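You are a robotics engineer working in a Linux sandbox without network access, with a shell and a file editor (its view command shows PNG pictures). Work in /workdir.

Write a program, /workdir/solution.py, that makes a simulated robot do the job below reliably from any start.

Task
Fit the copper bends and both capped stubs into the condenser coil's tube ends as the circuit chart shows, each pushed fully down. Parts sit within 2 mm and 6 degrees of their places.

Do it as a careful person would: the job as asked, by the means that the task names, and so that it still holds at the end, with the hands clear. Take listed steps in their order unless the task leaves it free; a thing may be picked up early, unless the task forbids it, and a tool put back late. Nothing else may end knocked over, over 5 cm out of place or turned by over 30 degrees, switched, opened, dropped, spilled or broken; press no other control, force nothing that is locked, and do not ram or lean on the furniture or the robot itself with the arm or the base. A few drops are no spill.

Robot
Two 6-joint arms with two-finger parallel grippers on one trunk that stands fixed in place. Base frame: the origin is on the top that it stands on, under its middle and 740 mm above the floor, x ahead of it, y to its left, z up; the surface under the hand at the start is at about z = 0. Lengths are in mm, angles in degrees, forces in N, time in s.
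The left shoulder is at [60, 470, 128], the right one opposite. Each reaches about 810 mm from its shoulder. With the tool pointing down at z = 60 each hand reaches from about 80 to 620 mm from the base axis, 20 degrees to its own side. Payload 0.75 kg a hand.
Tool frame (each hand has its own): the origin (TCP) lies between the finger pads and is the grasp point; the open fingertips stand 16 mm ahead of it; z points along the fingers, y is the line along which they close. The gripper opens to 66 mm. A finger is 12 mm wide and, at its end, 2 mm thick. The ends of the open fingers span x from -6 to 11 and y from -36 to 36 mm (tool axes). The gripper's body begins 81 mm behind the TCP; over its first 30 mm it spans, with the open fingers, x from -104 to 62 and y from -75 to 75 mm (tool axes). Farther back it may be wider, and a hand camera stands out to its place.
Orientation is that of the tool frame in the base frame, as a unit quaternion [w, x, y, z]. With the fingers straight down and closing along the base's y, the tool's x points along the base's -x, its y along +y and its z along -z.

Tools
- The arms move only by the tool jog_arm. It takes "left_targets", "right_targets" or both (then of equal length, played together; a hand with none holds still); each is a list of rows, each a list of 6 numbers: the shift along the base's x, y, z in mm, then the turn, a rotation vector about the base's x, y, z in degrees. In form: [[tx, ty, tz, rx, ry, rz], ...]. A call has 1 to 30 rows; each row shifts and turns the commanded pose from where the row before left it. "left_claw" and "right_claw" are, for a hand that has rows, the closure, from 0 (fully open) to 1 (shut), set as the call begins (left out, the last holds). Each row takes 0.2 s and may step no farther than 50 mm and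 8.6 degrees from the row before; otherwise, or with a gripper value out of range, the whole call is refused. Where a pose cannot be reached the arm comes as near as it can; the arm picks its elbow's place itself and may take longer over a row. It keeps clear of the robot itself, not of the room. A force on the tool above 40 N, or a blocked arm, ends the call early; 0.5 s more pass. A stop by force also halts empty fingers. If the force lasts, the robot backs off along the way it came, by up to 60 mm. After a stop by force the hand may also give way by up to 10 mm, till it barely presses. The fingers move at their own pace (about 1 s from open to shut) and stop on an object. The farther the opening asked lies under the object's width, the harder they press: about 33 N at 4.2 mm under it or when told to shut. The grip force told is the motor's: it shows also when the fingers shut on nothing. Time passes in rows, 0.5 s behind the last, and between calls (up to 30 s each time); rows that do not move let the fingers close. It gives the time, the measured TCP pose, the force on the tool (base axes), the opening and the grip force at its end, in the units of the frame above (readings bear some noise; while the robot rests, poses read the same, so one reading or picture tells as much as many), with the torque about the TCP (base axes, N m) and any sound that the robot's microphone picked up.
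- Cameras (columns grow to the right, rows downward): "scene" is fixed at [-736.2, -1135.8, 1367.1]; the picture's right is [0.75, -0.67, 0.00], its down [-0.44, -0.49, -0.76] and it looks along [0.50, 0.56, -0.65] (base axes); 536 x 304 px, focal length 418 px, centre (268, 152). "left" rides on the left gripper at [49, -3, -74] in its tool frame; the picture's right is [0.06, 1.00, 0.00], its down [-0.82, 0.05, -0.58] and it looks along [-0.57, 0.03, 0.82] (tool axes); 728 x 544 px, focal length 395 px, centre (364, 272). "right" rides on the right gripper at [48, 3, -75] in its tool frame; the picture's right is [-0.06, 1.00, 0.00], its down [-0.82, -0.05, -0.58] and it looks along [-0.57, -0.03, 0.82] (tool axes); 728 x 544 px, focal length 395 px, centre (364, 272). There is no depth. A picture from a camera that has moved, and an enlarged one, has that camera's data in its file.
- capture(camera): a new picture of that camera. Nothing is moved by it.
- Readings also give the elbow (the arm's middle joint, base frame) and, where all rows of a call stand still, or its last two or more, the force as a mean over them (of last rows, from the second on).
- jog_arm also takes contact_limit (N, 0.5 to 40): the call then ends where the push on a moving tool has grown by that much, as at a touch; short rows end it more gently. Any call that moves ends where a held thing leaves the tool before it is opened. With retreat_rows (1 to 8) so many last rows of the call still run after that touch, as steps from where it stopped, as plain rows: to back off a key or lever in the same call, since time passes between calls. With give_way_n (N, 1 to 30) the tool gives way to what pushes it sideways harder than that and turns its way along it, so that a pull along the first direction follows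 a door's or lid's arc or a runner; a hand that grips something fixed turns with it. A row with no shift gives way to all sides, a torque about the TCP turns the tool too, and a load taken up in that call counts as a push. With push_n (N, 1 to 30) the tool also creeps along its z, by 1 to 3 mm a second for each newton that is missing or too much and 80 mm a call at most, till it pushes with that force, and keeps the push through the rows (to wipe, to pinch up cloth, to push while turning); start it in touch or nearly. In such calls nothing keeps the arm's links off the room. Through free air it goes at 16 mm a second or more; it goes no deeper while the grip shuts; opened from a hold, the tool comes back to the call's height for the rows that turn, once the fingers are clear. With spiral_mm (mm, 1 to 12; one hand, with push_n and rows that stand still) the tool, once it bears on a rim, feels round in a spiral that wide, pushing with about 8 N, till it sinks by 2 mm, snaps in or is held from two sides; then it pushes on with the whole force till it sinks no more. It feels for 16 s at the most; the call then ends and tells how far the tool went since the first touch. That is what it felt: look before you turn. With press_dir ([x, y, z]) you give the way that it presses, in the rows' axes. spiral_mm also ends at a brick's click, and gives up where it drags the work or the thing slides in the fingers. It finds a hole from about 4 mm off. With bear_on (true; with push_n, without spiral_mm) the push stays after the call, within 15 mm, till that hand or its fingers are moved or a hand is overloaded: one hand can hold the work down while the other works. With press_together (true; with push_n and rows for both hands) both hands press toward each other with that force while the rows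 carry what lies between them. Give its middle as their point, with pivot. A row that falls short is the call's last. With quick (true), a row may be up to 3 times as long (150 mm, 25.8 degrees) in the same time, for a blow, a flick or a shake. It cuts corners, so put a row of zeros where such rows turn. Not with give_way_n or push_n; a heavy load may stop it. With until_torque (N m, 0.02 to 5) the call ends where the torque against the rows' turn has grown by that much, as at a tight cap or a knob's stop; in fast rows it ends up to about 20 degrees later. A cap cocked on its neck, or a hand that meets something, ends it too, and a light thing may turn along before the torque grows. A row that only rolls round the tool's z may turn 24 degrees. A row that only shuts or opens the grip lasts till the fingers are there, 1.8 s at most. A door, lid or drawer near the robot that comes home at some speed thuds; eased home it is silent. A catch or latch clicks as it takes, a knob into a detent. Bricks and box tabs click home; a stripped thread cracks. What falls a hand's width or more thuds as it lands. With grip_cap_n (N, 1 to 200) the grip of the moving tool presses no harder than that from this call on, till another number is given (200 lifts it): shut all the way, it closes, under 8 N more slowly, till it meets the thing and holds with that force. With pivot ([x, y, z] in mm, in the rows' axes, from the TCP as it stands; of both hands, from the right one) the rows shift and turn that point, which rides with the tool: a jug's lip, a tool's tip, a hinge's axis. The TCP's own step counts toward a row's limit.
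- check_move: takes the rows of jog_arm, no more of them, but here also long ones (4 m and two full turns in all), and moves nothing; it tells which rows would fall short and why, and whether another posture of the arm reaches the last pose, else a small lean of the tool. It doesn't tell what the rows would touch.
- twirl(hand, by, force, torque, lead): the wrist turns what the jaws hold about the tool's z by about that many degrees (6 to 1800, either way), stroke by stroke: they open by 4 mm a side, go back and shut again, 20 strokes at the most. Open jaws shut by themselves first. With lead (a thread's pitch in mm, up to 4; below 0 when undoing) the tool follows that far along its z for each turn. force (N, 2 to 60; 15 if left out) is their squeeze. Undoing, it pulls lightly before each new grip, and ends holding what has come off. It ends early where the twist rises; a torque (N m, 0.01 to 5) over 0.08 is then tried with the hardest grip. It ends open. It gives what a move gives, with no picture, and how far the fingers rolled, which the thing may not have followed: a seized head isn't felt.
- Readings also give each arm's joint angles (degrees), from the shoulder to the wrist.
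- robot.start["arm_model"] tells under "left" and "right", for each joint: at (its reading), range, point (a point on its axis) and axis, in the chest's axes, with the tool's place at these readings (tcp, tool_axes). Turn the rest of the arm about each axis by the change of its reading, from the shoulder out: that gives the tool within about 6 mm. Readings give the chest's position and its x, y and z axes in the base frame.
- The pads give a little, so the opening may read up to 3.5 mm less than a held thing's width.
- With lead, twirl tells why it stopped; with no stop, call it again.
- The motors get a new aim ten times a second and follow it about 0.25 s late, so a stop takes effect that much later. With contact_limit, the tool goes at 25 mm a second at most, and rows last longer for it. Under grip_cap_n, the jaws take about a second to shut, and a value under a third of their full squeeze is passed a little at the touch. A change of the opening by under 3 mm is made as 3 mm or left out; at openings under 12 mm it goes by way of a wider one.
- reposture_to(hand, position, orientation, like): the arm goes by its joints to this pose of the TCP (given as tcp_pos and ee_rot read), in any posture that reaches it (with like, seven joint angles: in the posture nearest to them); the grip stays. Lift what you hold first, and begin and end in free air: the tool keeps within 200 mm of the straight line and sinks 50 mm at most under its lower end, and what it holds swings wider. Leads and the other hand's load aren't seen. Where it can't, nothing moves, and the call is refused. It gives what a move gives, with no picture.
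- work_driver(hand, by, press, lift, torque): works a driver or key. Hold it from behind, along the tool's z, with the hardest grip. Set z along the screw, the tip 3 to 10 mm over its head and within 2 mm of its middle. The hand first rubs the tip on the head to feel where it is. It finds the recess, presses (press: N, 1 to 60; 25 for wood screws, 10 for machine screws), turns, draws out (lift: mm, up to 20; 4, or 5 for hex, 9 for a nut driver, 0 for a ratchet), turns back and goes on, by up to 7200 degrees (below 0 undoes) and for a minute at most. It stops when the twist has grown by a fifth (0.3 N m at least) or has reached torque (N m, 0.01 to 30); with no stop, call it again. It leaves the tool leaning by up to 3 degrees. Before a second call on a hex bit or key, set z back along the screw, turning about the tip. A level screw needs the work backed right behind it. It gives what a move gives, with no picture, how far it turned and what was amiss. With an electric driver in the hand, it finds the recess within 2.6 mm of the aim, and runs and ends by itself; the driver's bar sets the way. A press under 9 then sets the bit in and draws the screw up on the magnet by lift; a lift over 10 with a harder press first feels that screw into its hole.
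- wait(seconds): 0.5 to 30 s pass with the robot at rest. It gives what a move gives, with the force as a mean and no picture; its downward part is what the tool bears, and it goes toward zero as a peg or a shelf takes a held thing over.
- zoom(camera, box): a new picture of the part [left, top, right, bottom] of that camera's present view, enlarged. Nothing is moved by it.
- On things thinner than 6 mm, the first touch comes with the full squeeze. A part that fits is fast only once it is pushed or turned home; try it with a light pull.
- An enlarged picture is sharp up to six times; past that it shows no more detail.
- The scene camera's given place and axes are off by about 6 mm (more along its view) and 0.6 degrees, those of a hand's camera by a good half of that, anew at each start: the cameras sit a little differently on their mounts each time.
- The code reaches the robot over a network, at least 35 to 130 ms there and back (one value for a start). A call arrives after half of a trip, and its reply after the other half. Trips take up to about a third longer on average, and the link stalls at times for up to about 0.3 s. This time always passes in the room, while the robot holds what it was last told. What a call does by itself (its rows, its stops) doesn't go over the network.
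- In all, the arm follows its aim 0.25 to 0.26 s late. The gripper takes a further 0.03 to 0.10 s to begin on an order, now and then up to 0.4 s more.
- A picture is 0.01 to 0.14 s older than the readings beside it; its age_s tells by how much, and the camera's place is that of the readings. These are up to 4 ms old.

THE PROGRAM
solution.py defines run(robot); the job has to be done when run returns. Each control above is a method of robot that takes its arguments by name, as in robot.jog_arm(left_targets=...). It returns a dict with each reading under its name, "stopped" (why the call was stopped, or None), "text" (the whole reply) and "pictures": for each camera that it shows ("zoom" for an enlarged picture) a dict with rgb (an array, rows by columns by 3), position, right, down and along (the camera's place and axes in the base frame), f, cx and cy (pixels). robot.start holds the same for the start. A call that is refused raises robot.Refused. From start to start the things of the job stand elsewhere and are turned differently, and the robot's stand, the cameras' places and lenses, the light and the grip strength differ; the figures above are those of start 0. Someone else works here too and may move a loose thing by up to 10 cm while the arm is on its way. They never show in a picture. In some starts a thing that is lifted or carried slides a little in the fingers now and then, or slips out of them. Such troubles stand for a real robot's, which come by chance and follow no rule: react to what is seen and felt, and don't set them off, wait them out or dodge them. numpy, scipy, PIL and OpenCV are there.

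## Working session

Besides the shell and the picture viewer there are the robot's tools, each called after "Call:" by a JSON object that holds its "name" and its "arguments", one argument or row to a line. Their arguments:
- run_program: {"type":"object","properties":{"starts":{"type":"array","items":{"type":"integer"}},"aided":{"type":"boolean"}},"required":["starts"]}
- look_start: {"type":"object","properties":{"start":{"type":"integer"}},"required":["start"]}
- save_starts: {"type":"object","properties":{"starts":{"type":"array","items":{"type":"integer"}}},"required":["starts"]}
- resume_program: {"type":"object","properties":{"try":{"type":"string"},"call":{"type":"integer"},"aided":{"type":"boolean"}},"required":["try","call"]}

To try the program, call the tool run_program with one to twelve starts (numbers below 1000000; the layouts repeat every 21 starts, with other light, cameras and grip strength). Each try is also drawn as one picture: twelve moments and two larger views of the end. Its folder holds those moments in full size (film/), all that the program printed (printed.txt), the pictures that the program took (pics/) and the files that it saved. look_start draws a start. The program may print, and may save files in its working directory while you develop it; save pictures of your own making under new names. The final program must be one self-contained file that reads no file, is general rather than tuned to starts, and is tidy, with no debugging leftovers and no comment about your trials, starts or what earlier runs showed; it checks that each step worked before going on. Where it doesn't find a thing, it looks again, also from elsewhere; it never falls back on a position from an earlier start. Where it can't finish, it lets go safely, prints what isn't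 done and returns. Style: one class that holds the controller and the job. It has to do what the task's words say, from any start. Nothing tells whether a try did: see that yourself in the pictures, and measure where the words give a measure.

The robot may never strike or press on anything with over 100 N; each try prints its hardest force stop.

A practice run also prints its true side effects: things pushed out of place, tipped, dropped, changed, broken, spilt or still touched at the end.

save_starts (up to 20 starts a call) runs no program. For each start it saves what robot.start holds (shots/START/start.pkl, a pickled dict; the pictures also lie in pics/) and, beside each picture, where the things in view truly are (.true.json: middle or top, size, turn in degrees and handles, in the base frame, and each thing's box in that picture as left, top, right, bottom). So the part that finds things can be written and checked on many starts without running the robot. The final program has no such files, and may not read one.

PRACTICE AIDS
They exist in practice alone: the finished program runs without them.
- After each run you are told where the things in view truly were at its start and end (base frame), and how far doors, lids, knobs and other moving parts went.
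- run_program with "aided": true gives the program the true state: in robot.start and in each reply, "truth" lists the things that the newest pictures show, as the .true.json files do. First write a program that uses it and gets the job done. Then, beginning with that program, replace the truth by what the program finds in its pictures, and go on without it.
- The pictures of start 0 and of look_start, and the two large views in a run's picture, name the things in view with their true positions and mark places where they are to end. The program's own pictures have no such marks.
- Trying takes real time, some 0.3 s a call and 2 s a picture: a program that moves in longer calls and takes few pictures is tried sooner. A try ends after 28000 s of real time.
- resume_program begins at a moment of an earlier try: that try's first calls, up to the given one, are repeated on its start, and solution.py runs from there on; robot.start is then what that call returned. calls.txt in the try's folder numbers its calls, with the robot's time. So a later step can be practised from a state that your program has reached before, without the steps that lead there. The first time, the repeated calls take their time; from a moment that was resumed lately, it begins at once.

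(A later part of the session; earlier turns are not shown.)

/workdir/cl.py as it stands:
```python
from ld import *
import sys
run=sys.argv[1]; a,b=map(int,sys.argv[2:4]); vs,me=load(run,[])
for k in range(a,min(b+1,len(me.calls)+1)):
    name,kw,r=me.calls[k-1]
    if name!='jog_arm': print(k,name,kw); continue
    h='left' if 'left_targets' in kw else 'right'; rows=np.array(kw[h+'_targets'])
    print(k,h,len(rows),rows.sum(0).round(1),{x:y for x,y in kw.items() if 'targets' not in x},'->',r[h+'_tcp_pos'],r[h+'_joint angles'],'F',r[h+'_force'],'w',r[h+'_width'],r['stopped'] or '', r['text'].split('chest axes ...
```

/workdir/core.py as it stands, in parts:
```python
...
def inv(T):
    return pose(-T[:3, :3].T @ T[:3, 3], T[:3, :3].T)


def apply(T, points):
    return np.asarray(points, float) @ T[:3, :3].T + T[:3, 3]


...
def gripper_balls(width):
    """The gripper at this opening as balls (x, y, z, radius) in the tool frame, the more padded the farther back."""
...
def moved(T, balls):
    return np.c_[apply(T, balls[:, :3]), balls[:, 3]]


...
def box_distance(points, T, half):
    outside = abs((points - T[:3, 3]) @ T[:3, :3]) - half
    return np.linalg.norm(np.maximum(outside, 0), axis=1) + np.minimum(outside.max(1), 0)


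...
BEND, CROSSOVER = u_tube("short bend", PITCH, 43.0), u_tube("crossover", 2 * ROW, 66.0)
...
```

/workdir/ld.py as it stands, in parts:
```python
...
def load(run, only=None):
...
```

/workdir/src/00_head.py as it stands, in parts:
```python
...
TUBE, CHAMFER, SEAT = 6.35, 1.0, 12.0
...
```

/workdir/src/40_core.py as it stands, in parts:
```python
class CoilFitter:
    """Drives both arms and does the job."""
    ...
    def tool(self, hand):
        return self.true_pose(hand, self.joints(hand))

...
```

```bash
cd /workdir && cat runs/012_start24/log.txt | cut -c1-230 | head -150; python3 cl.py runs/012_start24 118 127 | cut -c1-400
```

```text
27 56s bearings True 10 [283.4, -0.5, 137.0] [-0.2, 0.8, -0.6, 0.4, -0.2, -4.8, -0.3, -0.2, -0.1, 0.0, 0.1, -0.0] [0.2, 0.5, -0.3, -1.1, -0.2, -3.9, -0.1, 0.0, -0.2, -0.3, -0.1, -0.0]
37 78s survey missing 0 blue [119.9, 261.9, 41.0]y0t0 short[190.6, -132.6, 30.5]y60t0 short[64.9, -172.7, 6.4]y-48t90 short[206.8, 3.5, 24.7]y180t15 short[62.4, 99.9, 20.5]y0t0 red s[113.8, -257.5, 41.0]y0t0 cross[165.8, -258.0, 4
41 82s inspect True short[251.6, 395.4, 22.3]y1t0 v41 n4 [(174, 0.99)] best[(174, 0.99)] TRUE[248.0, 395.0, 22.0]y2t0
41 82s plan (10, 1) 0.3 left g0.0 w13 direct=True 0s
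49 96s pick True short[250.7, 395.5, 22.0]y1t0 v44 n1 [(112, 0.99)] best[(112, 0.99)] w 11.1 [-0.2, -0.4, -1.7, 0.0, 0.2, 0.0]
52 100s  hold True [0.3, -0.6, -0.1, 1.4, -0.1, -0.3] v52 n36 [(75, 0.9)] best[(79, 0.98)] short[287.8, 150.3, 182.9]y30t1 TRUE[284.0, 151.0, 182.0]y30t1
61 118s  push True [0.7, 0.1, 20.8] 5N[1.3, -2.9, 8.8]F7 6N[0.1, -0.8, 7.3]F16 7N[1.4, -0.7, -3.7]F12 10N[2.0, -1.4, -3.8]F14
62 118s  proud 1.03 v62 n3 [(34, 0.97)] best[(53, 0.91)] TRUE[280.0, 152.0, 147.0]y30t0
65 122s insert True (10, 1)
66 122s  proud 0.78 v66 n3 [(72, 0.94)] best[(89, 0.95)] TRUE[280.0, 153.0, 147.0]y30t0
71 132s  press 8 from [284.3, 151.5, 182.2] to [283.8, 151.3, 168.3] F [4.5, -5.8, 12.6] w 0.0
72 135s  press 22 from [283.8, 151.3, 168.3] to [285.2, 148.9, 168.3] F [1.9, -3.2, 27.6] w 0.0
78 141s  proud -0.01 v78 n3 [(64, 0.95)] best[(96, 0.98)] TRUE[280.0, 153.0, 147.0]y30t0
82 146s inspect True short[61.5, 95.3, 23.4]y178t1 v82 n3 [(142, 0.99)] best[(144, 0.99)] TRUE[60.0, 98.0, 22.0]y179t0
82 146s plan (11, 12) 0.4 left g0.0 w13 direct=True 0s
90 161s pick True short[61.1, 95.1, 24.4]y178t0 v85 n1 [(113, 1.0)] best[(113, 1.0)] w 11.3 [0.9, 0.3, 0.4, -0.0, 0.0, 0.2]
93 167s  hold True [0.4, -0.1, -0.1, -0.7, -0.5, 0.0] v93 n5 [(78, 0.96)] best[(78, 0.96)] short[301.0, 98.8, 184.1]y-90t2 TRUE[298.0, 99.0, 184.0]y-90t1
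100 178s  push True [-0.3, 0.8, 19.2] 5N[-0.6, -0.1, 0.5]F15 10N[-0.6, -0.1, 0.5]F11
101 178s  proud 0.93 v101 n3 [(35, 0.97)] best[(53, 0.92)] TRUE[296.0, 105.0, 147.0]y-90t0
104 182s insert True (11, 12)
105 182s  proud 0.93 v105 n3 [(70, 0.95)] best[(85, 0.94)] TRUE[296.0, 105.0, 147.0]y-90t0
109 186s inspect True short[222.0, 91.2, 5.2]y-157t91 v109 n4 [(195, 1.0)] best[(197, 1.0)] TRUE[219.0, 91.0, 6.0]y23t91
109 186s plan (2, 3) inf None 2s
113 192s inspect True short[221.7, 90.1, 6.8]y-157t90 v113 n4 [(194, 0.98)] best[(194, 0.98)] TRUE[219.0, 91.0, 6.0]y23t91
113 192s plan (2, 3) 33.1 left g5.5 w13 direct=False 2s
124 STOP stopped in row 2 (left hand): the force on the tool passed its limit at 42 N (the readings are from after the stop); the commanded pose is now the mea
124 214s  REACH FAILED left [207.7, 103.4, 16.3] [-1.8, -1.1, 4.2, -0.3, -0.3, -0.3]
126 217s pick False short[219.8, 88.9, 6.7]y-157t92 v117 n1 [(144, 0.91)] best[(144, 0.91)] w 22.7 False
130 223s inspect True short[208.4, 1.4, 23.1]y-3t0 v130 n3 [(166, 1.0)] best[(166, 1.0)] TRUE[207.0, 3.0, 22.0]y177t0
130 223s plan (2, 3) 0.7 left g0.0 w13 direct=True 0s
144 242s pick True short[208.3, 1.5, 23.6]y-3t1 v133 n1 [(110, 0.98)] best[(110, 0.98)] w 10.8 [-1.1, -1.2, -2.3, 0.4, 0.0, -0.4]
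147 248s  hold True [-0.1, -0.3, 0.1, 1.8, -0.5, 0.7] v147 n5 [(78, 0.99)] best[(80, 1.0)] short[266.3, 78.8, 195.2]y89t4 TRUE[263.0, 78.0, 194.0]y-91t4
154 259s  push True [0.2, -0.5, 18.8] 5N[-0.2, -0.5, 0.4]F5 10N[-0.1, -0.9, 0.3]F14
155 259s  proud 1.25 v155 n3 [(28, 0.93)] best[(49, 0.91)] TRUE[263.0, 86.0, 147.0]y-90t0
158 263s insert True (2, 3)
159 263s  proud 1.8 v159 n3 [(63, 0.94)] best[(84, 0.95)] TRUE[263.0, 86.0, 147.0]y-90t0
164 278s  press 8 from [266.6, 86.1, 182.5] to [266.6, 86.4, 168.5] F [3.2, -7.5, 11.2] w 0.0
165 280s  press 22 from [266.6, 86.4, 168.5] to [267.3, 86.1, 168.6] F [0.2, -0.8, 27.2] w 0.0
171 286s  proud 1.67 v171 n3 [(57, 0.97)] best[(87, 1.0)] TRUE[264.0, 86.0, 147.0]y-90t0
176 294s  press 8 from [266.8, 84.6, 182.5] to [266.7, 85.2, 168.9] F [2.8, -8.0, 11.4] w 0.0
177 296s  press 22 from [266.7, 85.2, 168.9] to [267.4, 85.0, 169.0] F [-0.2, -0.5, 26.7] w 0.0
183 302s  proud 2.13 v183 n3 [(57, 0.97)] best[(83, 0.94)] TRUE[264.0, 86.0, 147.0]y-90t0
187 310s  press 8 from [266.1, 85.4, 182.1] to [265.5, 86.2, 168.5] F [4.4, -7.6, 9.9] w 0.0
188 312s  press 22 from [265.5, 86.2, 168.5] to [265.9, 85.9, 168.5] F [0.2, 0.0, 27.3] w 0.0
194 318s  proud 1.47 v194 n3 [(54, 0.91)] best[(86, 0.95)] TRUE[264.0, 86.0, 147.0]y-90t0
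198 325s  press 8 from [267.2, 85.7, 181.5] to [266.8, 86.2, 168.4] F [4.2, -7.8, 9.3] w 0.0
199 328s  press 22 from [266.8, 86.2, 168.4] to [266.7, 86.1, 168.3] F [-0.6, -0.4, 27.8] w 0.0
205 333s  proud 1.18 v205 n3 [(59, 1.0)] best[(89, 1.0)] TRUE[264.0, 86.0, 147.0]y-90t0
210 342s  press 8 from [266.2, 84.7, 183.2] to [266.7, 83.1, 168.5] F [3.1, -8.8, 10.4] w 0.0
211 344s  press 22 from [266.7, 83.1, 168.5] to [266.6, 82.9, 168.5] F [-1.8, -0.6, 26.9] w 0.0
217 350s  proud 1.14 v217 n3 [(57, 0.97)] best[(85, 0.93)] TRUE[264.0, 86.0, 147.0]y-90t0
227 373s survey missing 0 blue [119.9, 261.9, 41.0]y0t0 short[190.6, -132.6, 30.5]y60t0 cross[165.8, -258.0, 42.0]y90t0 short[214.9, -388.8, 20.5]y30t0 short[217.4, -215.6, 20.5]y120t0 short[219.8, 88.9, 6.7]y-157t92 short[68.0, -
232 383s inspect True short[221.7, 90.0, 6.5]y-157t90 v232 n4 [(193, 0.98)] best[(193, 0.98)] TRUE[219.0, 91.0, 6.0]y23t91
232 383s plan (13, 4) inf None 2s
236 387s inspect True short[222.3, 90.3, 5.9]y-157t90 v236 n4 [(191, 0.98)] best[(193, 0.99)] TRUE[219.0, 91.0, 6.0]y23t91
236 387s plan (13, 4) inf None 2s
241 400s inspect True short[190.2, -128.5, 28.0]y62t15 v241 n3 [(148, 0.96)] best[(148, 0.96)] TRUE[188.0, -129.0, 27.0]y63t15
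241 400s plan (13, 4) 2.6 right g2.0 w13 direct=True 0s
248 413s pick True short[189.7, -128.0, 27.9]y62t15 v244 n1 [(130, 1.0)] best[(130, 1.0)] w 11.1 [-0.0, -0.2, -0.3, 0.1, 0.3, 0.2]
251 417s  hold True [-0.1, 0.2, -0.2, 0.1, -0.4, -0.2] v251 n5 [(81, 0.95)] best[(81, 0.96)] short[284.4, 41.1, 181.0]y31t2 TRUE[281.0, 41.0, 180.0]y31t2
256 426s  push True [-0.3, 0.6, 17.4] 5N[-0.4, 2.2, 1.2]F7 10N[-0.4, 2.7, 1.2]F11
257 426s  proud 1.04 v257 n3 [(44, 0.98)] best[(60, 0.98)] TRUE[280.0, 39.0, 147.0]y29t2
260 430s insert True (13, 4)
261 430s  proud 1.17 v261 n3 [(61, 0.77)] best[(95, 0.97)] TRUE[280.0, 38.0, 147.0]y29t0
267 446s  press 8 from [283.4, 36.8, 181.7] to [283.5, 35.7, 168.7] F [6.3, -10.6, 9.0] w 0.0
268 449s  press 22 from [283.5, 35.7, 168.7] to [283.9, 34.2, 168.9] F [2.5, -4.4, 27.2] w 0.0
274 454s  proud 0.22 v274 n3 [(77, 0.97)] best[(116, 1.0)] TRUE[280.0, 38.0, 147.0]y30t0
279 465s inspect False short[76.4, -159.0, 24.7]y150t15 v279 n4 [None] best[(28, 0.35)] TRUE[63.0, -173.0, 6.0]y131t91
283 468s inspect True short[65.9, -171.7, 7.7]y-50t91 v283 n4 [(158, 1.0)] best[(158, 1.0)] TRUE[63.0, -173.0, 6.0]y131t91
283 468s plan (5, 15) 12.8 right g4.0 w51 direct=False 3s
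292 486s pick True short[64.4, -170.7, 8.8]y-50t91 v286 n1 [(86, 0.98)] best[(86, 0.98)] w 49.4 [0.3, -0.5, 0.2, 0.1, 0.1, -0.0]
293 486s  hold True [0.4, 1.0, -0.2, -0.4, 0.0, -0.3] v293 n5 [(113, 0.95)] best[(117, 0.97)] short[66.0, -171.5, 48.3]y-49t91 TRUE[65.0, -173.0, 46.0]y131t91
295 493s  hold True [1.7, -0.0, 1.6, -3.1, 3.4, 2.8] v295 n5 [(113, 0.99)] best[(113, 0.99)] short[30.7, -219.7, 62.7]y54t4 TRUE[30.0, -221.0, 61.0]y-125t4
297 497s  press 3 from [30.5, -218.6, 4.4] to [30.4, -219.0, 1.4] F [0.0, -1.5, 7.7] w 49.4
300 501s put_down short[30.3, -218.9, 22.9]y59t1
304 505s inspect True short[31.5, -219.3, 22.6]y59t0 v304 n3 [(140, 0.98)] best[(140, 0.98)] TRUE[30.0, -220.0, 22.0]y-121t0
304 505s plan (5, 15) 1.2 right g0.0 w13 direct=True 0s
314 521s pick True short[31.7, -218.8, 23.8]y59t1 v307 n1 [(114, 1.0)] best[(114, 1.0)] w 11.3 [0.7, -0.2, -0.5, 0.3, -0.0, -0.1]
317 526s  hold True [0.1, 0.7, -0.7, -0.6, -0.2, 0.2] v317 n5 [(83, 1.0)] best[(83, 1.0)] short[282.7, -15.1, 179.3]y-30t2 TRUE[279.0, -14.0, 178.0]y150t1
323 535s  push True [-0.1, 0.4, 18.2] 5N[-0.0, -0.2, 1.1]F8 10N[0.2, 0.1, 1.1]F12
324 535s  proud 0.96 v324 n3 [(45, 1.0)] best[(65, 1.0)] TRUE[280.0, -20.0, 147.0]y150t2
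327 539s insert True (5, 15)
328 539s  proud 0.66 v328 n3 [(79, 0.98)] best[(98, 0.99)] TRUE[280.0, -19.0, 147.0]y150t0
332 544s inspect True short[217.9, -215.3, 22.4]y-50t0 v332 n3 [(159, 0.97)] best[(161, 0.98)] TRUE[215.0, -215.0, 22.0]y-50t0
332 544s plan (16, 17) 3.9 right g2.0 w13 direct=True 0s
340 558s pick True short[217.4, -214.2, 23.3]y-50t0 v335 n1 [(131, 0.98)] best[(131, 0.98)] w 11.1 [0.1, 0.9, -1.5, -0.3, -0.0, -0.5]
344 568s  hold True [-0.4, 2.2, 0.2, -4.0, -0.4, 0.6] v344 n5 [(86, 1.0)] best[(86, 1.0)] short[300.4, -81.5, 182.7]y91t7 TRUE[297.0, -81.0, 182.0]y91t7
348 575s  push False [-0.4, 0.1, 18.8] 5N[2.1, 3.0, 11.6]F10
350 577s  hold True [0.5, 0.5, -0.3, -0.8, 1.0, -0.0] v350 n5 [(84, 0.98)] best[(84, 0.98)] short[299.5, -85.4, 177.1]y90t0 TRUE[297.0, -85.0, 177.0]y90t1
354 583s  push True [-0.0, -0.4, 18.0] 5N[-0.3, 0.5, 0.6]F10 10N[-0.3, 0.6, 0.7]F14
355 583s  proud 0.59 v355 n3 [(35, 0.93)] best[(51, 0.94)] TRUE[297.0, -86.0, 147.0]y90t0
358 587s insert True (16, 17)
359 587s  proud 0.73 v359 n3 [(51, 0.89)] best[(71, 0.89)] TRUE[297.0, -86.0, 147.0]y90t0
364 597s inspect True short[222.2, 89.3, 6.6]y-158t93 v364 n4 [(206, 0.95)] best[(209, 0.95)] TRUE[219.0, 91.0, 6.0]y23t91
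364 597s plan (7, 8) inf None 2s
368 602s inspect True short[222.0, 89.6, 6.9]y-158t92 v368 n4 [(207, 0.97)] best[(207, 0.97)] TRUE[219.0, 91.0, 6.0]y23t91
368 602s plan (7, 8) inf None 2s
373 614s inspect True short[216.1, -388.2, 22.0]y-144t0 v373 n3 [(145, 0.99)] best[(145, 1.0)] TRUE[213.0, -387.0, 22.0]y-144t0
373 614s plan (7, 8) 1.6 right g0.8 w13 direct=True 0s
381 628s pick True short[216.3, -387.4, 22.4]y-144t1 v376 n1 [(92, 0.97)] best[(92, 0.97)] w 9.7 [-1.4, -0.4, -2.8, -0.1, -0.5, -0.0]
384 632s  hold True [2.0, 0.8, -1.4, -0.0, 3.2, -0.1] v384 n36 [(38, 0.8)] best[(64, 0.91)] short[268.2, -104.2, 180.4]y-90t4 TRUE[265.0, -104.0, 180.0]y-90t2
390 645s  push True [0.6, 0.2, 18.9] 5N[-0.8, 0.8, 6.4]F4 6N[0.6, 1.9, -0.3]F3 10N[0.0, 2.1, -1.9]F16
391 645s  proud 1.42 v391 n3 [(37, 0.97)] best[(55, 0.96)] TRUE[264.0, -105.0, 147.0]y-90t0
394 649s insert True (7, 8)
395 649s  proud 0.43 v395 n3 [(76, 0.97)] best[(93, 0.97)] TRUE[263.0, -105.0, 147.0]y-90t0
400 659s inspect True short[221.7, 89.5, 7.2]y-158t91 v400 n4 [(199, 0.94)] best[(202, 0.96)] TRUE[219.0, 91.0, 6.0]y23t91
400 659s plan (18, 9) 33.6 left g5.5 w13 direct=False 2s
409 STOP stopped in row 2 (left hand): the force on the tool passed its limit at 40 N (the readings are from after the stop); the commanded pose is now the mea
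409 678s  REACH FAILED left [208.3, 103.4, 16.4] [-1.0, -0.7, 4.1, -0.3, -0.3, -0.2]
411 680s pick False short[220.3, 88.8, 6.9]y-157t92 v403 n1 [(158, 0.96)] best[(158, 0.96)] w 23.0 False
414 684s inspect False short[220.3, 88.8, 6.9]y-157t92 v414 n0 [] best[] TRUE[219.0, 91.0, 6.0]y23t91
417 691s survey missing 0 blue [119.9, 261.9, 41.0]y0t0 cross[166.5, -260.0, 42.0]y90t0 red s[120.7, -259.4, 41.0]y0t0 short[221.4, 88.4, 6.4]y-156t90
421 695s inspect True short[221.1, 88.9, 5.9]y-157t90 v421 n4 [(190, 0.94)] best[(190, 0.94)] TRUE[219.0, 91.0, 6.0]y23t91
421 695s plan (18, 9) 29.2 left g5.6 w13 direct=False 2s
429 709s pick True short[220.4, 88.9, 7.1]y-157t90 v424 n1 [(146, 0.91)] best[(146, 0.91)] w 12.7 [-0.2, 0.1, -0.4, 0.2, 0.2, 0.2]
430 709s  hold True [0.2, -1.4, 6.6, 6.4, -7.0, -3.4] v430 n36 [(85, 0.65)] best[(91, 0.7)] short[218.0, 93.0, 33.9]y-152t83 TRUE[216.0, 96.0, 31.0]y26t70
432 715s  hold True [-2.0, -1.2, 5.9, 9.5, 5.8, 5.3] v432 n5 [(112, 0.92)] best[(123, 0.98)] short[37.1, 108.8, 51.9]y119t82 TRUE[36.0, 110.0, 50.0]y-61t78
435 720s  press 3 from [12.6, 99.6, 14.2] to [12.9, 95.7, 9.2] F [0.6, 1.9, 7.2] w 12.7
438 724s put_down short[31.5, 106.4, 9.0]y120t91
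442 728s inspect True short[34.0, 106.4, 8.3]y119t91 v442 n4 [(201, 0.93)] best[(201, 0.93)] TRUE[32.0, 108.0, 6.0]y-60t91
442 728s plan (18, 9) 8.9 left g2.5 w51 direct=False 4s
451 746s  REACH FAILED left [31.1, 106.0, 18.3] [3.1, -1.3, 1.5, -0.1, 0.1, 0.8]
453 749s pick False short[33.4, 107.3, 7.7]y119t92 v445 n1 [(154, 0.98)] best[(154, 0.98)] w 62.9 False
457 752s inspect True short[33.5, 109.9, 8.3]y117t92 v457 n4 [(204, 1.0)] best[(204, 1.0)] TRUE[32.0, 111.0, 6.0]y-63t91
457 752s plan (18, 9) 9.7 left g2.5 w51 direct=False 4s
468 771s pick True short[32.9, 110.0, 7.8]y117t92 v460 n1 [(154, 0.98)] best[(154, 0.98)] w 49.4 [2.5, -1.9, -0.3, 0.4, 0.5, 0.5]
469 771s  hold True [-2.8, 1.9, 2.3, -1.2, 0.3, -1.2] v469 n32 [(112, 0.93)] best[(113, 0.97)] short[22.9, 111.2, 40.4]y116t90 TRUE[23.0, 112.0, 39.0]y-63t90
471 781s  hold True [-0.0, 0.1, -0.1, -0.3, -0.1, 0.0] v471 n5 [(112, 0.97)] best[(112, 0.97)] short[12.2, 109.4, 62.3]y88t2 TRUE[12.0, 112.0, 60.0]y-92t2
474 786s  press 3 from [11.1, 109.5, 5.8] to [9.6, 107.8, 2.7] F [-1.8, -0.4, 7.3] w 49.4
477 790s put_down short[9.8, 108.0, 24.2]y90t1
481 796s inspect True short[11.5, 109.2, 23.8]y90t0 v481 n3 [(140, 0.97)] best[(140, 0.97)] TRUE[10.0, 111.0, 22.0]y-90t0
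481 796s plan (18, 9) 2.5 right g0.0 w13 direct=True 0s
496 827s pick True short[13.2, 112.4, 23.3]y90t1 v486 n1 [(114, 0.99)] best[(114, 0.99)] w 11.6 [0.5, 0.4, -1.2, -0.1, 0.2, 0.3]
499 832s  hold True [0.6, 0.1, -0.6, -0.1, 2.1, -0.1] v499 n5 [(81, 0.98)] best[(81, 0.98)] short[283.1, -145.2, 199.1]y30t2 TRUE[280.0, -145.0, 198.0]y-150t1
502 838s  push True [0.1, -0.1, 18.3] 5N[1.1, 1.2, 0.7]F10 10N[1.4, 1.5, 0.6]F12
503 838s  proud 1.04 v503 n3 [(39, 0.81)] best[(66, 1.0)] TRUE[280.0, -152.0, 147.0]y-150t0
506 843s insert True (18, 9)
507 843s  proud 0.93 v507 n3 [(77, 0.98)] best[(92, 0.97)] TRUE[280.0, -153.0, 147.0]y-150t0
507 843s survey missing 0 blue [119.9, 261.9, 41.0]y0t0 cross[166.5, -260.0, 42.0]y90t0 red s[120.7, -259.4, 41.0]y0t0
511 848s inspect True cross[167.8, -257.2, 42.8]y90t2 v511 n3 [(177, 0.89)] best[(177, 0.89)] TRUE[164.0, -258.0, 43.0]y-90t0
511 848s plan (14, 6) 0.7 right g0.0 w13 direct=True 0s
521 STOP stopped in row 5 (right hand): the held thing left the tool; the commanded pose is now the measured one
521 863s pick True cross[166.4, -257.7, 44.0]y90t2 v514 n1 [(150, 0.99)] best[(150, 0.99)] w 0.0 [0.1, 0.7, -0.8, -0.1, 0.1, 0.1]
521 863s insert False (14, 6)
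521 863s DROPPED at [166.3, -256.9, 50.8]
525 869s after drop missing 0
529 872s inspect True cross[166.1, -264.6, 54.2]y-89t0 v529 n3 [(195, 0.98)] best[(195, 0.98)] TRUE[164.0, -264.0, 53.0]y-89t0
529 872s plan (14, 6) 0.7 right g0.0 w13 direct=True 0s
536 885s pick True cross[166.3, -264.1, 54.2]y-89t1 v532 n1 [(138, 0.96)] best[(138, 0.96)] w 8.9 [-1.4, -0.5, -2.2, 0.3, -0.4, -0.1]
539 890s  hold True [0.6, 0.1, -2.5, 0.5, 0.9, 0.3] v539 n5 [(100, 0.96)] best[(102, 0.98)] cross[283.7, -17.1, 187.9]y-120t3 TRUE[280.0, -17.0, 188.0]y-120t2Traceback (most recent call last):
  File "/workdir/cl.py", line 3, in <module>
    run=sys.argv[1]; a,b=map(int,sys.argv[2:4]); vs,me=load(run,[])
                                                       ~~~~^^^^^^^^
  File "/workdir/ld.py", line 6, in load
    d=pickle.load(open(f'runs/{run}/dev.pkl','rb'))
                  ~~~~^^^^^^^^^^^^^^^^^^^^^^^^^^^^
FileNotFoundError: [Errno 2] No such file or directory: 'runs/runs/012_start24/dev.pkl'
```

```bash
cd /workdir && cat cl.py ov.py ld.py; ls runs/012_start24 runs/012_start24/film
```

```text
from ld import *
import sys
run=sys.argv[1]; a,b=map(int,sys.argv[2:4]); vs,me=load(run,[])
for k in range(a,min(b+1,len(me.calls)+1)):
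    name,kw,r=me.calls[k-1]
    if name!='jog_arm': print(k,name,kw); continue
    h='left' if 'left_targets' in kw else 'right'; rows=np.array(kw[h+'_targets'])
    print(k,h,len(rows),rows.sum(0).round(1),{x:y for x,y in kw.items() if 'targets' not in x},'->',r[h+'_tcp_pos'],r[h+'_joint angles'],'F',r[h+'_force'],'w',r[h+'_width'],r['stopped'] or '', r['text'].split('chest axes')[-1].split('\n',1)[-1][:150].replace('\n',' '))
from ld import *
import sys
def overlay(v):
    im=v.rgb[...,::-1].copy()
    for name,T in getattr(v,'parts',[])[-1:]:
        if T is None: continue
        part=[p for p in PARTS if p.name==name][0]
        P=apply(T,part_outline(apply(inv(T),v.camera[:3,3]),part)[0]); h=by_fingers(v,P)
        im=draw(v,P[~h],(0,255,0),im,r=1.2); im=draw(v,P[h],(255,0,0),im,r=1.2)
    cv2.putText(im,f'{v.n} {v.hand}',(5,22),0,.8,(0,255,255),2); return im
if __name__=='__main__':
    run=sys.argv[1]; ns=list(map(int,sys.argv[2:])); vs,_=load(run,[]); idx=[k for k,v in enumerate(vs) if v.n in ns]; vs,me=load(run,idx)
    mont([overlay(vs[k]) for k in idx],'tmp/o.png',min(len(idx),3 if len(idx)>4 else 2),0.7 if len(idx)>4 else 1 if len(idx)<3 else .85)
    print([v.n for v in vs])
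import pickle, glob, os, cv2, numpy as np
from core import *
from mont import mont
np.set_printoptions(precision=2, suppress=True, linewidth=200)
def load(run, only=None):
    d=pickle.load(open(f'runs/{run}/dev.pkl','rb'))
    fs=sorted(f for f in glob.glob(f'runs/{run}/pics/*.png') if not os.path.basename(f).startswith('000'))
    fs.sort(key=lambda f:int(os.path.basename(f).split('_')[0]))
    fs=fs[-len(d['views']):] if len(fs)>len(d['views']) else fs
    vs=[]
    for k,(v,f) in enumerate(zip(d['views'],fs)):
        v=Record(**v); v.file=f; v.id=int(os.path.basename(f).split('_')[0])
        if only is None or k in only:
            v.rgb=cv2.imread(f)[...,::-1].copy(); v.colours=colours(v.rgb)
            v.free=np.unpackbits(v.free)[:v.rgb.shape[0]*v.rgb.shape[1]].reshape(v.rgb.shape[:2]).astype(bool)
        vs.append(v)
    return vs, Record(**d['me'])
def draw(v, pts, col=(0,255,0), im=None, k=1, r=1):
    im=cv2.resize(v.rgb[...,::-1],None,fx=k,fy=k,interpolation=cv2.INTER_CUBIC) if im is None else im
    for p in (project(v,pts) if pts.shape[1]==3 else pts):
        p=(p+.5)*k-.5
        if abs(p).max()<1e4: cv2.circle(im,(int(p[0]*16),int(p[1]*16)),int(r*16),col,-1,cv2.LINE_AA,4)
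    return im
def rect(v,T,ext,k=10):
    """picture warped onto the xz-plane of T"""
    x,z=np.meshgrid(np.arange(ext[0],ext[1],1/k),np.arange(ext[3],ext[2],-1/k))
    p=project(v,apply(T,np.stack([x,0*x,z],-1))).astype(np.float32)
    im=cv2.remap(v.rgb[...,::-1].copy(),p[...,0],p[...,1],cv2.INTER_CUBIC)
    for a in range(int(np.ceil(ext[0]/10))*10,ext[1],10): cv2.line(im,(int((a-ext[0])*k),0),(int((a-ext[0])*k),im.shape[0]),(0,255,255),1)
    for a in range(int(np.ceil(ext[2]/10))*10,ext[3],10): cv2.line(im,(0,int((ext[3]-a)*k)),(im.shape[1],int((ext[3]-a)*k)),(0,255,255),1)
    return im
runs/012_start24:
calls.txt
dev.pkl
film
film.png
log.txt
pics
printed.txt
solution.py

runs/012_start24/film:
00_0s.png
01_41s.png
02_82s.png
03_120s.png
04_178s.png
05_257s.png
06_359s.png
07_495s.png
08_684s.png
09_805s.png
10_944s.png
11_1049s.png
```

```bash
cd /workdir && python3 cl.py 012_start24 114 127 | cut -c1-330; python3 cl.py 012_start24 400 414 | cut -c1-330; python3 ov.py 012_start24 117 403 424
```

```text
114 left 1 [0. 0. 0. 0. 0. 0.] {'left_claw': 0.6515151515151515} -> [192.8, 85.4, 115.9] [70.5, 12.8, 0.0, 95.0, 1.0, 73.2, 95.6] F [2.9, -10.4, 1.6] w 23.0  : [[1.0, 0.0, 0.0], [0.0, 1.0, 0.0], [0.0, 0.0, 1.0]]
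115 left 30 [ -15.9   32.3  -10.5   22.9  -27.9 -182.1] {} -> [177.7, 119.3, 116.7] [80.7, 1.2, 0.0, 112.6, -20.2, 60.4, -70.4] F [1.1, -1.5, 4.2] w 23.0  : [[1.0, 0.0, 0.0], [0.0, 1.0, 0.0], [0.0, 0.0, 1.0]]
116 left 4 [ 18.6  -4.4 -56.3  -0.    0.3  -0. ] {} -> [196.1, 114.3, 58.4] [77.9, 8.0, 0.0, 116.4, -22.7, 49.6, -68.5] F [-0.4, -2.2, 4.0] w 23.0  : [[1.0, 0.0, 0.0], [0.0, 1.0, 0.0], [0.0, 0.0, 1.0]]
117 zoom {'camera': 'left', 'box': [280, 60, 585, 289]}
118 left 5 [  5.2  -4.2 -29.3  -3.5  -0.7  -0.1] {} -> [201.0, 110.2, 30.3] [77.1, 10.7, 0.0, 119.6, -25.9, 40.8, -64.7] F [-0.3, -2.3, 4.0] w 23.0  : [[1.0, 0.0, 0.0], [0.0, 1.0, 0.0], [0.0, 0.0, 1.0]]
119 left 2 [ 0.1 -2.1  6.1 -1.4 -0.5  0.1] {} -> [201.8, 110.6, 28.8] [77.1, 10.7, 0.0, 120.2, -26.7, 40.0, -63.4] F [1.5, -9.2, -2.5] w 23.0  : [[1.0, 0.0, 0.0], [0.0, 1.0, 0.0], [0.0, 0.0, 1.0]]
120 left 2 [-0.  -5.3  8.3 -1.  -0.4 -0.5] {} -> [202.2, 108.2, 33.7] [77.0, 10.2, 0.0, 119.8, -26.6, 40.2, -63.9] F [0.8, -0.1, -7.0] w 23.0  : [[1.0, 0.0, 0.0], [0.0, 1.0, 0.0], [0.0, 0.0, 1.0]]
121 left 5 [  4.6   2.5 -24.5   1.    0.3   0.2] {} -> [204.7, 105.3, 22.1] [76.8, 12.0, 0.0, 120.2, -28.4, 37.6, -62.1] F [-2.9, 2.7, 12.2] w 23.2  : [[1.0, 0.0, 0.0001], [0.0, 1.0, 0.0], [-0.0001, 0.0, 1.0]]
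122 left 2 [ 2.7 -2.6 -2.  -0.   0.3  0.3] {} -> [204.8, 104.9, 22.0] [76.7, 12.1, 0.0, 120.0, -27.9, 37.8, -62.9] F [-8.5, 18.5, 19.0] w 24.0  : [[1.0, 0.0, 0.0001], [0.0, 1.0, 0.0001], [-0.0001, -0.0001, 1.0]]
123 left 2 [ 2.6  0.8 -3.9  0.2 -0.   0.4] {} -> [205.0, 104.4, 21.9] [76.8, 12.1, 0.0, 119.9, -28.0, 37.7, -62.8] F [-12.2, 19.1, 31.6] w 24.8  : [[1.0, 0.0, 0.0002], [0.0, 1.0, 0.0001], [-0.0002, -0.0001, 1.0]]
124 left 2 [ 1.1  5.6 -6.8  0.9  0.2  0.5] {} -> [205.3, 104.7, 22.2] [76.8, 12.1, 0.0, 120.0, -28.3, 37.8, -62.3] F [-0.3, -1.9, 0.4] w 23.0 stopped in row 2 (left hand): the force on the tool passed its limit at 42 N (the readings are from after the stop); the commanded pose is now the measured one stops so far: 1, the hardest
125 left 1 [0. 0. 0. 0. 0. 0.] {'left_claw': 0.6515151515151515} -> [204.9, 104.6, 22.3] [76.8, 12.1, 0.0, 119.9, -28.0, 37.9, -62.7] F [-1.0, 3.2, 0.7] w 22.7  stops so far: 1, the hardest at 42 N
126 left 5 [-13.9   3.8  41.8  -0.7   0.   -0.2] {} -> [191.1, 111.5, 55.4] [78.8, 6.6, 0.0, 119.7, -25.3, 44.0, -64.5] F [0.9, -0.8, -6.6] w 22.7  stops so far: 1, the hardest at 42 N
127 left 1 [0. 0. 0. 0. 0. 0.] {'left_claw': 0.0} -> [190.4, 110.8, 56.5] [78.8, 6.4, 0.0, 119.7, -24.9, 43.9, -65.1] F [0.3, -5.1, -4.2] w 65.9  stops so far: 1, the hardest at 42 N
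400 zoom {'camera': 'left', 'box': [240, 117, 457, 279]}
401 left 1 [0. 0. 0. 0. 0. 0.] {'left_claw': 0.6515151515151515} -> [194.7, 108.9, 119.5] [69.5, 8.3, 0.0, 100.6, 0.2, 71.3, 35.1] F [0.4, 0.8, 2.5] w 23.0  stops so far: 1, the hardest at 42 N
402 left 26 [   0.6    3.1  -66.9   13.7  -28.5 -123.2] {} -> [193.2, 111.6, 54.3] [78.1, 7.1, 0.0, 118.9, -23.7, 44.7, -67.1] F [0.5, -0.9, 3.6] w 23.0  stops so far: 1, the hardest at 42 N
403 zoom {'camera': 'left', 'box': [267, 41, 587, 280]}
404 left 4 [  8.   -1.8 -23.2  -1.3  -0.1   0.7] {} -> [200.4, 110.9, 30.7] [76.9, 9.9, 0.0, 120.8, -26.0, 39.1, -64.4] F [-0.2, -1.4, 3.6] w 23.0  stops so far: 1, the hardest at 42 N
405 left 2 [ 1.9 -6.1 10.2 -1.7 -0.5  0.2] {} -> [201.9, 110.7, 30.9] [76.9, 10.0, 0.0, 120.7, -26.6, 39.2, -63.3] F [0.4, 1.0, -6.1] w 23.0  stops so far: 1, the hardest at 42 N
406 left 2 [-0.5 -1.8  3.9 -0.6  0.1 -0.3] {} -> [202.0, 109.1, 33.7] [76.9, 9.7, 0.0, 120.6, -26.5, 39.2, -63.7] F [0.9, -1.3, -5.7] w 23.0  stops so far: 1, the hardest at 42 N
407 left 5 [  5.6  -1.4 -22.    0.7   0.2   0.1] {} -> [205.4, 105.8, 22.1] [76.3, 11.7, 0.0, 120.5, -27.4, 36.8, -63.1] F [-5.2, 11.0, 11.6] w 23.8  stops so far: 1, the hardest at 42 N
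408 left 2 [ 1.9  0.1 -3.9  0.2  0.   0.2] {} -> [205.5, 105.3, 22.1] [76.3, 11.7, 0.0, 120.5, -27.5, 36.8, -63.0] F [-8.0, 13.3, 21.2] w 24.3  stops so far: 1, the hardest at 42 N
409 left 2 [ 1.8  0.6 -3.9  0.2  0.1  0.3] {} -> [206.3, 105.2, 22.3] [76.3, 11.7, 0.0, 120.5, -27.9, 36.7, -62.7] F [0.4, -1.6, 1.3] w 23.0 stopped in row 2 (left hand): the force on the tool passed its limit at 40 N (the readings are from after the stop); the commanded pose is now the measured one stops so far: 2, the hardest 
410 left 1 [0. 0. 0. 0. 0. 0.] {'left_claw': 0.6515151515151515} -> [206.2, 105.2, 22.3] [76.3, 11.7, 0.0, 120.5, -27.9, 36.7, -62.7] F [0.7, -1.1, 0.3] w 23.0  stops so far: 2, the hardest at 42 N
411 left 5 [-13.7   4.3  41.7  -0.7  -0.   -0.2] {} -> [193.1, 111.9, 56.3] [78.1, 6.0, 0.0, 120.3, -24.6, 42.7, -65.4] F [1.5, -1.3, -8.0] w 23.0  stops so far: 2, the hardest at 42 N
412 left 1 [0. 0. 0. 0. 0. 0.] {'left_claw': 0.0} -> [192.1, 111.6, 57.4] [78.3, 5.9, 0.0, 120.1, -24.6, 43.1, -65.2] F [1.1, -0.7, -5.5] w 65.9  stops so far: 2, the hardest at 42 N
413 left 10 [ -5.1   5.6  59.5  15.8 -17.6 -49.9] {} -> [187.4, 115.3, 117.2] [81.1, -3.0, 0.0, 120.1, -28.7, 48.0, -117.3] F [1.6, -3.7, -3.5] w 65.9  stops so far: 2, the hardest at 42 N
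414 capture {'camera': 'left'}
[3, 5, 7, 9, 12, 14, 15, 18, 20, 22, 25, 27, 30, 33, 37, 40, 41, 44, 51, 52, 62, 66, 77, 78, 81, 82, 85, 92, 93, 101, 105, 108, 109, 112, 113, 117, 129, 130, 133, 146, 147, 155, 159, 170, 171, 182, 183, 193, 194, 204, 205, 216, 217, 220, 223, 227, 231, 232, 235, 236, 240, 241, 244, 250, 251, 257, 261, 273, 274, 278, 279, 282, 283, 286, 293, 295, 303, 304, 307, 316, 317, 324, 328, 331, 332, 335, 343, 344, 350, 355, 359, 363, 364, 367, 368, 372, 373, 376, 383, 384, 391, 395, 399, 400, 403, 414, 417, 420, 421, 424, 430, 432, 441, 442, 445, 456, 457, 460, 469, 471, 480, 481, 486, 498, 499, 503, 507, 510, 511, 514, 525, 528, 529, 532, 538, 539, 543, 547, 551, 552, 555, 563, 564, 569, 573, 583, 584, 595, 596, 607, 608, 612, 613, 616, 624, 625, 630, 634]
```

View /workdir/tmp/o.png

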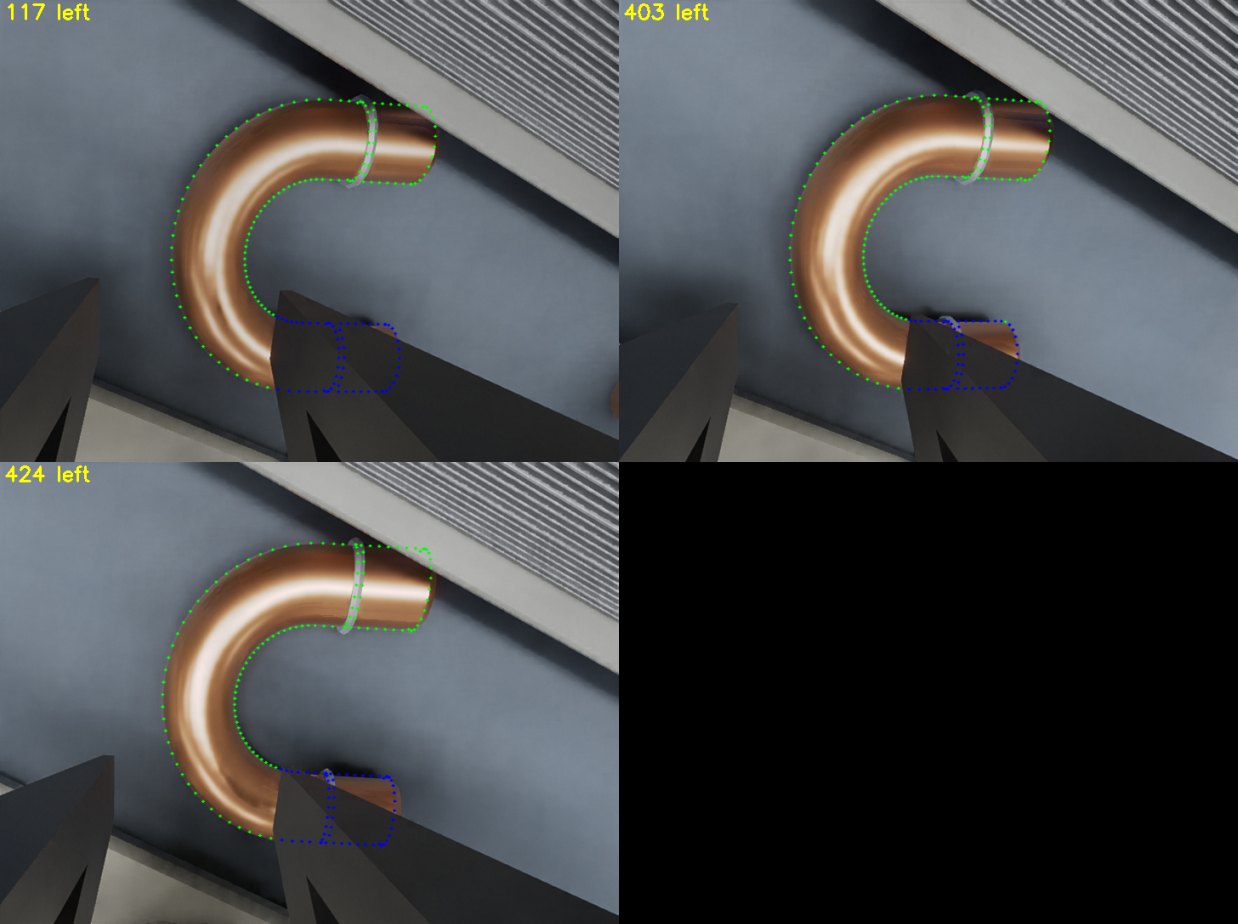

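```bash
cd /workdir && cat > t20.py <<'E'
from ld import *
vs,me=load('012_start24',[])
m=CoilFitter.__new__(CoilFitter); m.__dict__.update(vars(me))
for vn,k in ((117,121),(117,123),(403,407),(403,408),(424,427)):
    v=[v for v in vs if v.n==vn][0]; P=v.parts[-1][1]
    m.state=me.calls[k-1][2]; T=m.tool('left')
    print(k,'tool',T[:3,3],'x',T[:3,0],'y',T[:3,1],'z',T[:3,2],'F',m.state['left_force'],m.state['left_torque'])
    B=moved(T,gripper_balls(23)); loc=gripper_balls(23)
    d=cdist(B[:,:3],apply(P,BEND.line)).min(1)-TUBE; i=d.argmin(); print('  part',d[i],loc[i],B[i])
    i=B[:,2].argmin(); print('  floor',B[i],loc[i])
    for j,b in enumerate(m.room.boxes):
        d=box_distance(B[:,:3],*b)-B[:,3]; i=d.argmin()
        if d[i]<8: print('  box',j,d[i],loc[i],B[i])
    d=cdist(B[:,:3],m.room.balls[:,:3]).min(1)-10.5-B[:,3]; i=d.argmin(); print('  cups',d[i],loc[i],B[i])
    print('  part in tool',apply(inv(T)@P,BEND.line[::4]).round(0).tolist())
E
python3 t20.py; python3 cl.py 012_start24 424 430 | cut -c1-250
```

```text
121 tool [205.68 102.51  20.34] x [0.87 0.43 0.24] y [ 0.37 -0.89  0.28] z [ 0.34 -0.15 -0.93] F [-2.9, 2.7, 12.2] [0.39, 0.18, 0.15]
  part 3.5904817539573983 [-3.14 11.83 13.    0.2 ] [211.65  88.64  10.8    0.2 ]
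  floor [204.19 111.61   1.09   0.14] [ -2.   -14.    16.     0.14]
  box 5 3.386402267319177 [ -8.84 -22.46  -2.     0.64] [189.11 118.92  13.8    0.64]
  cups 6.795090281681713 [-14.54 -29.51 -17.     1.12] [176.55 125.01  24.39   1.12]
  part in tool [[-17.0, 33.0, 20.0], [-16.0, 27.0, 18.0], [-16.0, 22.0, 17.0], [-15.0, 16.0, 16.0], [-14.0, 10.0, 14.0], [-10.0, 5.0, 14.0], [-5.0, 1.0, 14.0], [1.0, -1.0, 15.0], [7.0, -1.0, 17.0], [13.0, 1.0, 19.0], [17.0, 5.0, 21.0], [20.0, 10.0, 23.0], [21.0, 16.0, 25.0], [21.0, 22.0, 26.0], [21.0, 27.0, 28.0], [20.0, 33.0, 29.0]]
123 tool [205.98 101.61  20.13] x [0.87 0.43 0.24] y [ 0.36 -0.89  0.28] z [ 0.33 -0.15 -0.93] F [-12.2, 19.1, 31.6] [0.8, 0.39, 0.23]
  part 3.1571638827603827 [  2.8 -11.5  16.    0. ] [209.6  110.61   2.75   0.  ]
  floor [204.51 110.78   0.9    0.14] [ -2.   -14.    16.     0.14]
  box 5 3.4130111343344582 [ -8.84 -22.46  -2.     0.64] [189.5  118.14  13.66   0.64]
  cups 7.320550774722804 [-14.54 -29.51 -17.     1.12] [177.   124.28  24.3    1.12]
  part in tool [[-16.0, 33.0, 19.0], [-16.0, 27.0, 18.0], [-16.0, 21.0, 17.0], [-15.0, 15.0, 15.0], [-13.0, 9.0, 14.0], [-10.0, 4.0, 14.0], [-5.0, 0.0, 14.0], [1.0, -2.0, 15.0], [7.0, -2.0, 16.0], [13.0, 0.0, 18.0], [17.0, 4.0, 20.0], [20.0, 9.0, 22.0], [22.0, 15.0, 24.0], [21.0, 21.0, 26.0], [21.0, 26.0, 27.0], [21.0, 32.0, 29.0]]
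407 tool [206.38 103.03  20.34] x [0.87 0.44 0.23] y [ 0.37 -0.89  0.28] z [ 0.33 -0.16 -0.93] F [-5.2, 11.0, 11.6] [0.43, 0.17, 0.17]
  part 3.368075385335299 [-3.14 11.83 13.    0.2 ] [212.24  89.07  10.87   0.2 ]
  floor [204.7  111.94   1.01   0.14] [ -2.   -14.    16.     0.14]
  box 0 7.929111873315556 [ 51.     0.   -87.    17.41] [222.47 139.4  113.01  17.41]
  box 5 3.663328606740281 [ -8.84 -22.46  -2.     0.64] [189.76 119.39  13.82   0.64]
  cups 6.9295929674213745 [-14.54 -29.51 -17.     1.12] [177.32 125.59  24.49   1.12]
  part in tool [[-17.0, 34.0, 20.0], [-16.0, 28.0, 18.0], [-16.0, 22.0, 17.0], [-16.0, 16.0, 15.0], [-14.0, 10.0, 14.0], [-10.0, 5.0, 14.0], [-5.0, 1.0, 14.0], [1.0, -1.0, 15.0], [7.0, -1.0, 17.0], [12.0, 1.0, 18.0], [17.0, 5.0, 21.0], [20.0, 10.0, 23.0], [21.0, 16.0, 24.0], [21.0, 22.0, 26.0], [21.0, 28.0, 27.0], [20.0, 34.0, 29.0]]
408 tool [206.48 102.52  20.34] x [0.87 0.43 0.23] y [ 0.37 -0.89  0.28] z [ 0.33 -0.16 -0.93] F [-8.0, 13.3, 21.2] [0.62, 0.27, 0.18]
  part 3.599865247184262 [-3.14 11.83 13.    0.2 ] [212.33  88.56  10.87   0.2 ]
  floor [204.85 111.46   1.01   0.14] [ -2.   -14.    16.     0.14]
  box 0 7.968461842346748 [ 51.     0.   -87.    17.41] [222.43 138.81 113.07  17.41]
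  box 5 3.705577677927441 [ -8.84 -22.46  -2.     0.64] [189.9  118.92  13.79   0.64]
  cups 7.179145789843492 [-14.54 -29.51 -17.     1.12] [177.45 125.14  24.43   1.12]
  part in tool [[-17.0, 33.0, 20.0], [-16.0, 28.0, 18.0], [-16.0, 22.0, 17.0], [-15.0, 16.0, 15.0], [-14.0, 10.0, 14.0], [-10.0, 5.0, 14.0], [-5.0, 1.0, 14.0], [1.0, -1.0, 15.0], [7.0, -1.0, 16.0], [13.0, 1.0, 18.0], [17.0, 5.0, 20.0], [20.0, 10.0, 23.0], [21.0, 16.0, 24.0], [21.0, 22.0, 26.0], [21.0, 27.0, 27.0], [20.0, 33.0, 29.0]]
427 tool [209.43 101.26  16.92] x [0.88 0.38 0.28] y [ 0.39 -0.92 -0.  ] z [ 0.26  0.11 -0.96] F [1.2, -6.1, 2.6] [0.31, -0.11, 0.04]
  part 1.816447352774576 [-6.56 12.82  4.    0.46] [209.69  87.44  11.22   0.46]
  floor [217.29  89.4    0.99   0.14] [-2.   14.   16.    0.14]
  box 0 -1.6229136299786617 [ 51.     0.   -87.    17.41] [231.96 110.71 114.77  17.41]
  box 5 7.196749440214414 [ -8.84 -22.46  -2.     0.64] [192.32 118.39  16.38   0.64]
  cups 14.178797459013648 [-14.54 -29.51 -17.     1.12] [180.65 121.07  29.17   1.12]
  part in tool [[-16.0, 36.0, 6.0], [-16.0, 30.0, 6.0], [-16.0, 24.0, 6.0], [-16.0, 18.0, 6.0], [-15.0, 12.0, 7.0], [-11.0, 7.0, 8.0], [-6.0, 3.0, 9.0], [-1.0, 1.0, 10.0], [5.0, 1.0, 12.0], [11.0, 3.0, 13.0], [16.0, 7.0, 14.0], [19.0, 12.0, 15.0], [21.0, 18.0, 15.0], [21.0, 24.0, 16.0], [21.0, 30.0, 16.0], [21.0, 36.0, 16.0]]
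424 zoom {'camera': 'left', 'box': [266, 39, 601, 289]}
425 left 4 [  8.5   2.9 -18.7  -0.6   0.2   0.5] {} -> [203.1, 101.7, 35.4] [76.7, 18.6, 0.0, 105.0, -18.2, 60.9, -75.6] F [-0.3, -1.6, 3.4] w 23.5  stops so far: 2, the hardest at 42 N
426 left 5 [  4.7   1.7 -17.2  -0.1  -0.    0.1] {} -> [207.9, 103.8, 19.1] [76.1, 20.4, 0.0, 106.0, -19.0, 58.3, -74.9] F [-0.9, -0.9, 6.6] w 23.2  stops so far: 2, the hardest at 42 N
427 left 2 [-0.4 -2.4  5.6 -1.3  0.1 -0.2] {} -> [208.0, 103.8, 19.0] [75.9, 20.1, 0.0, 106.3, -18.8, 57.7, -74.9] F [1.2, -6.1, 2.6] w 23.0  stops so far: 2, the hardest at 42 N
428 left 1 [0. 0. 0. 0. 0. 0.] {'left_claw': 1.0} -> [207.8, 103.0, 19.0] [75.9, 20.1, 0.0, 106.4, -18.8, 57.5, -74.9] F [0.7, -6.8, 0.2] w 13.5  stops so far: 2, the hardest at 42 N
429 left 5 [ 0.5 -2.3 42.4 -0.5 -0.1 -0. ] {} -> [205.6, 105.9, 50.2] [75.9, 16.8, 0.0, 104.5, -17.2, 63.2, -77.5] F [-2.3, -0.8, -9.2] w 12.7  stops so far: 2, the hardest at 42 N
430 zoom {'camera': 'left', 'box': [261, 87, 640, 370]}
```

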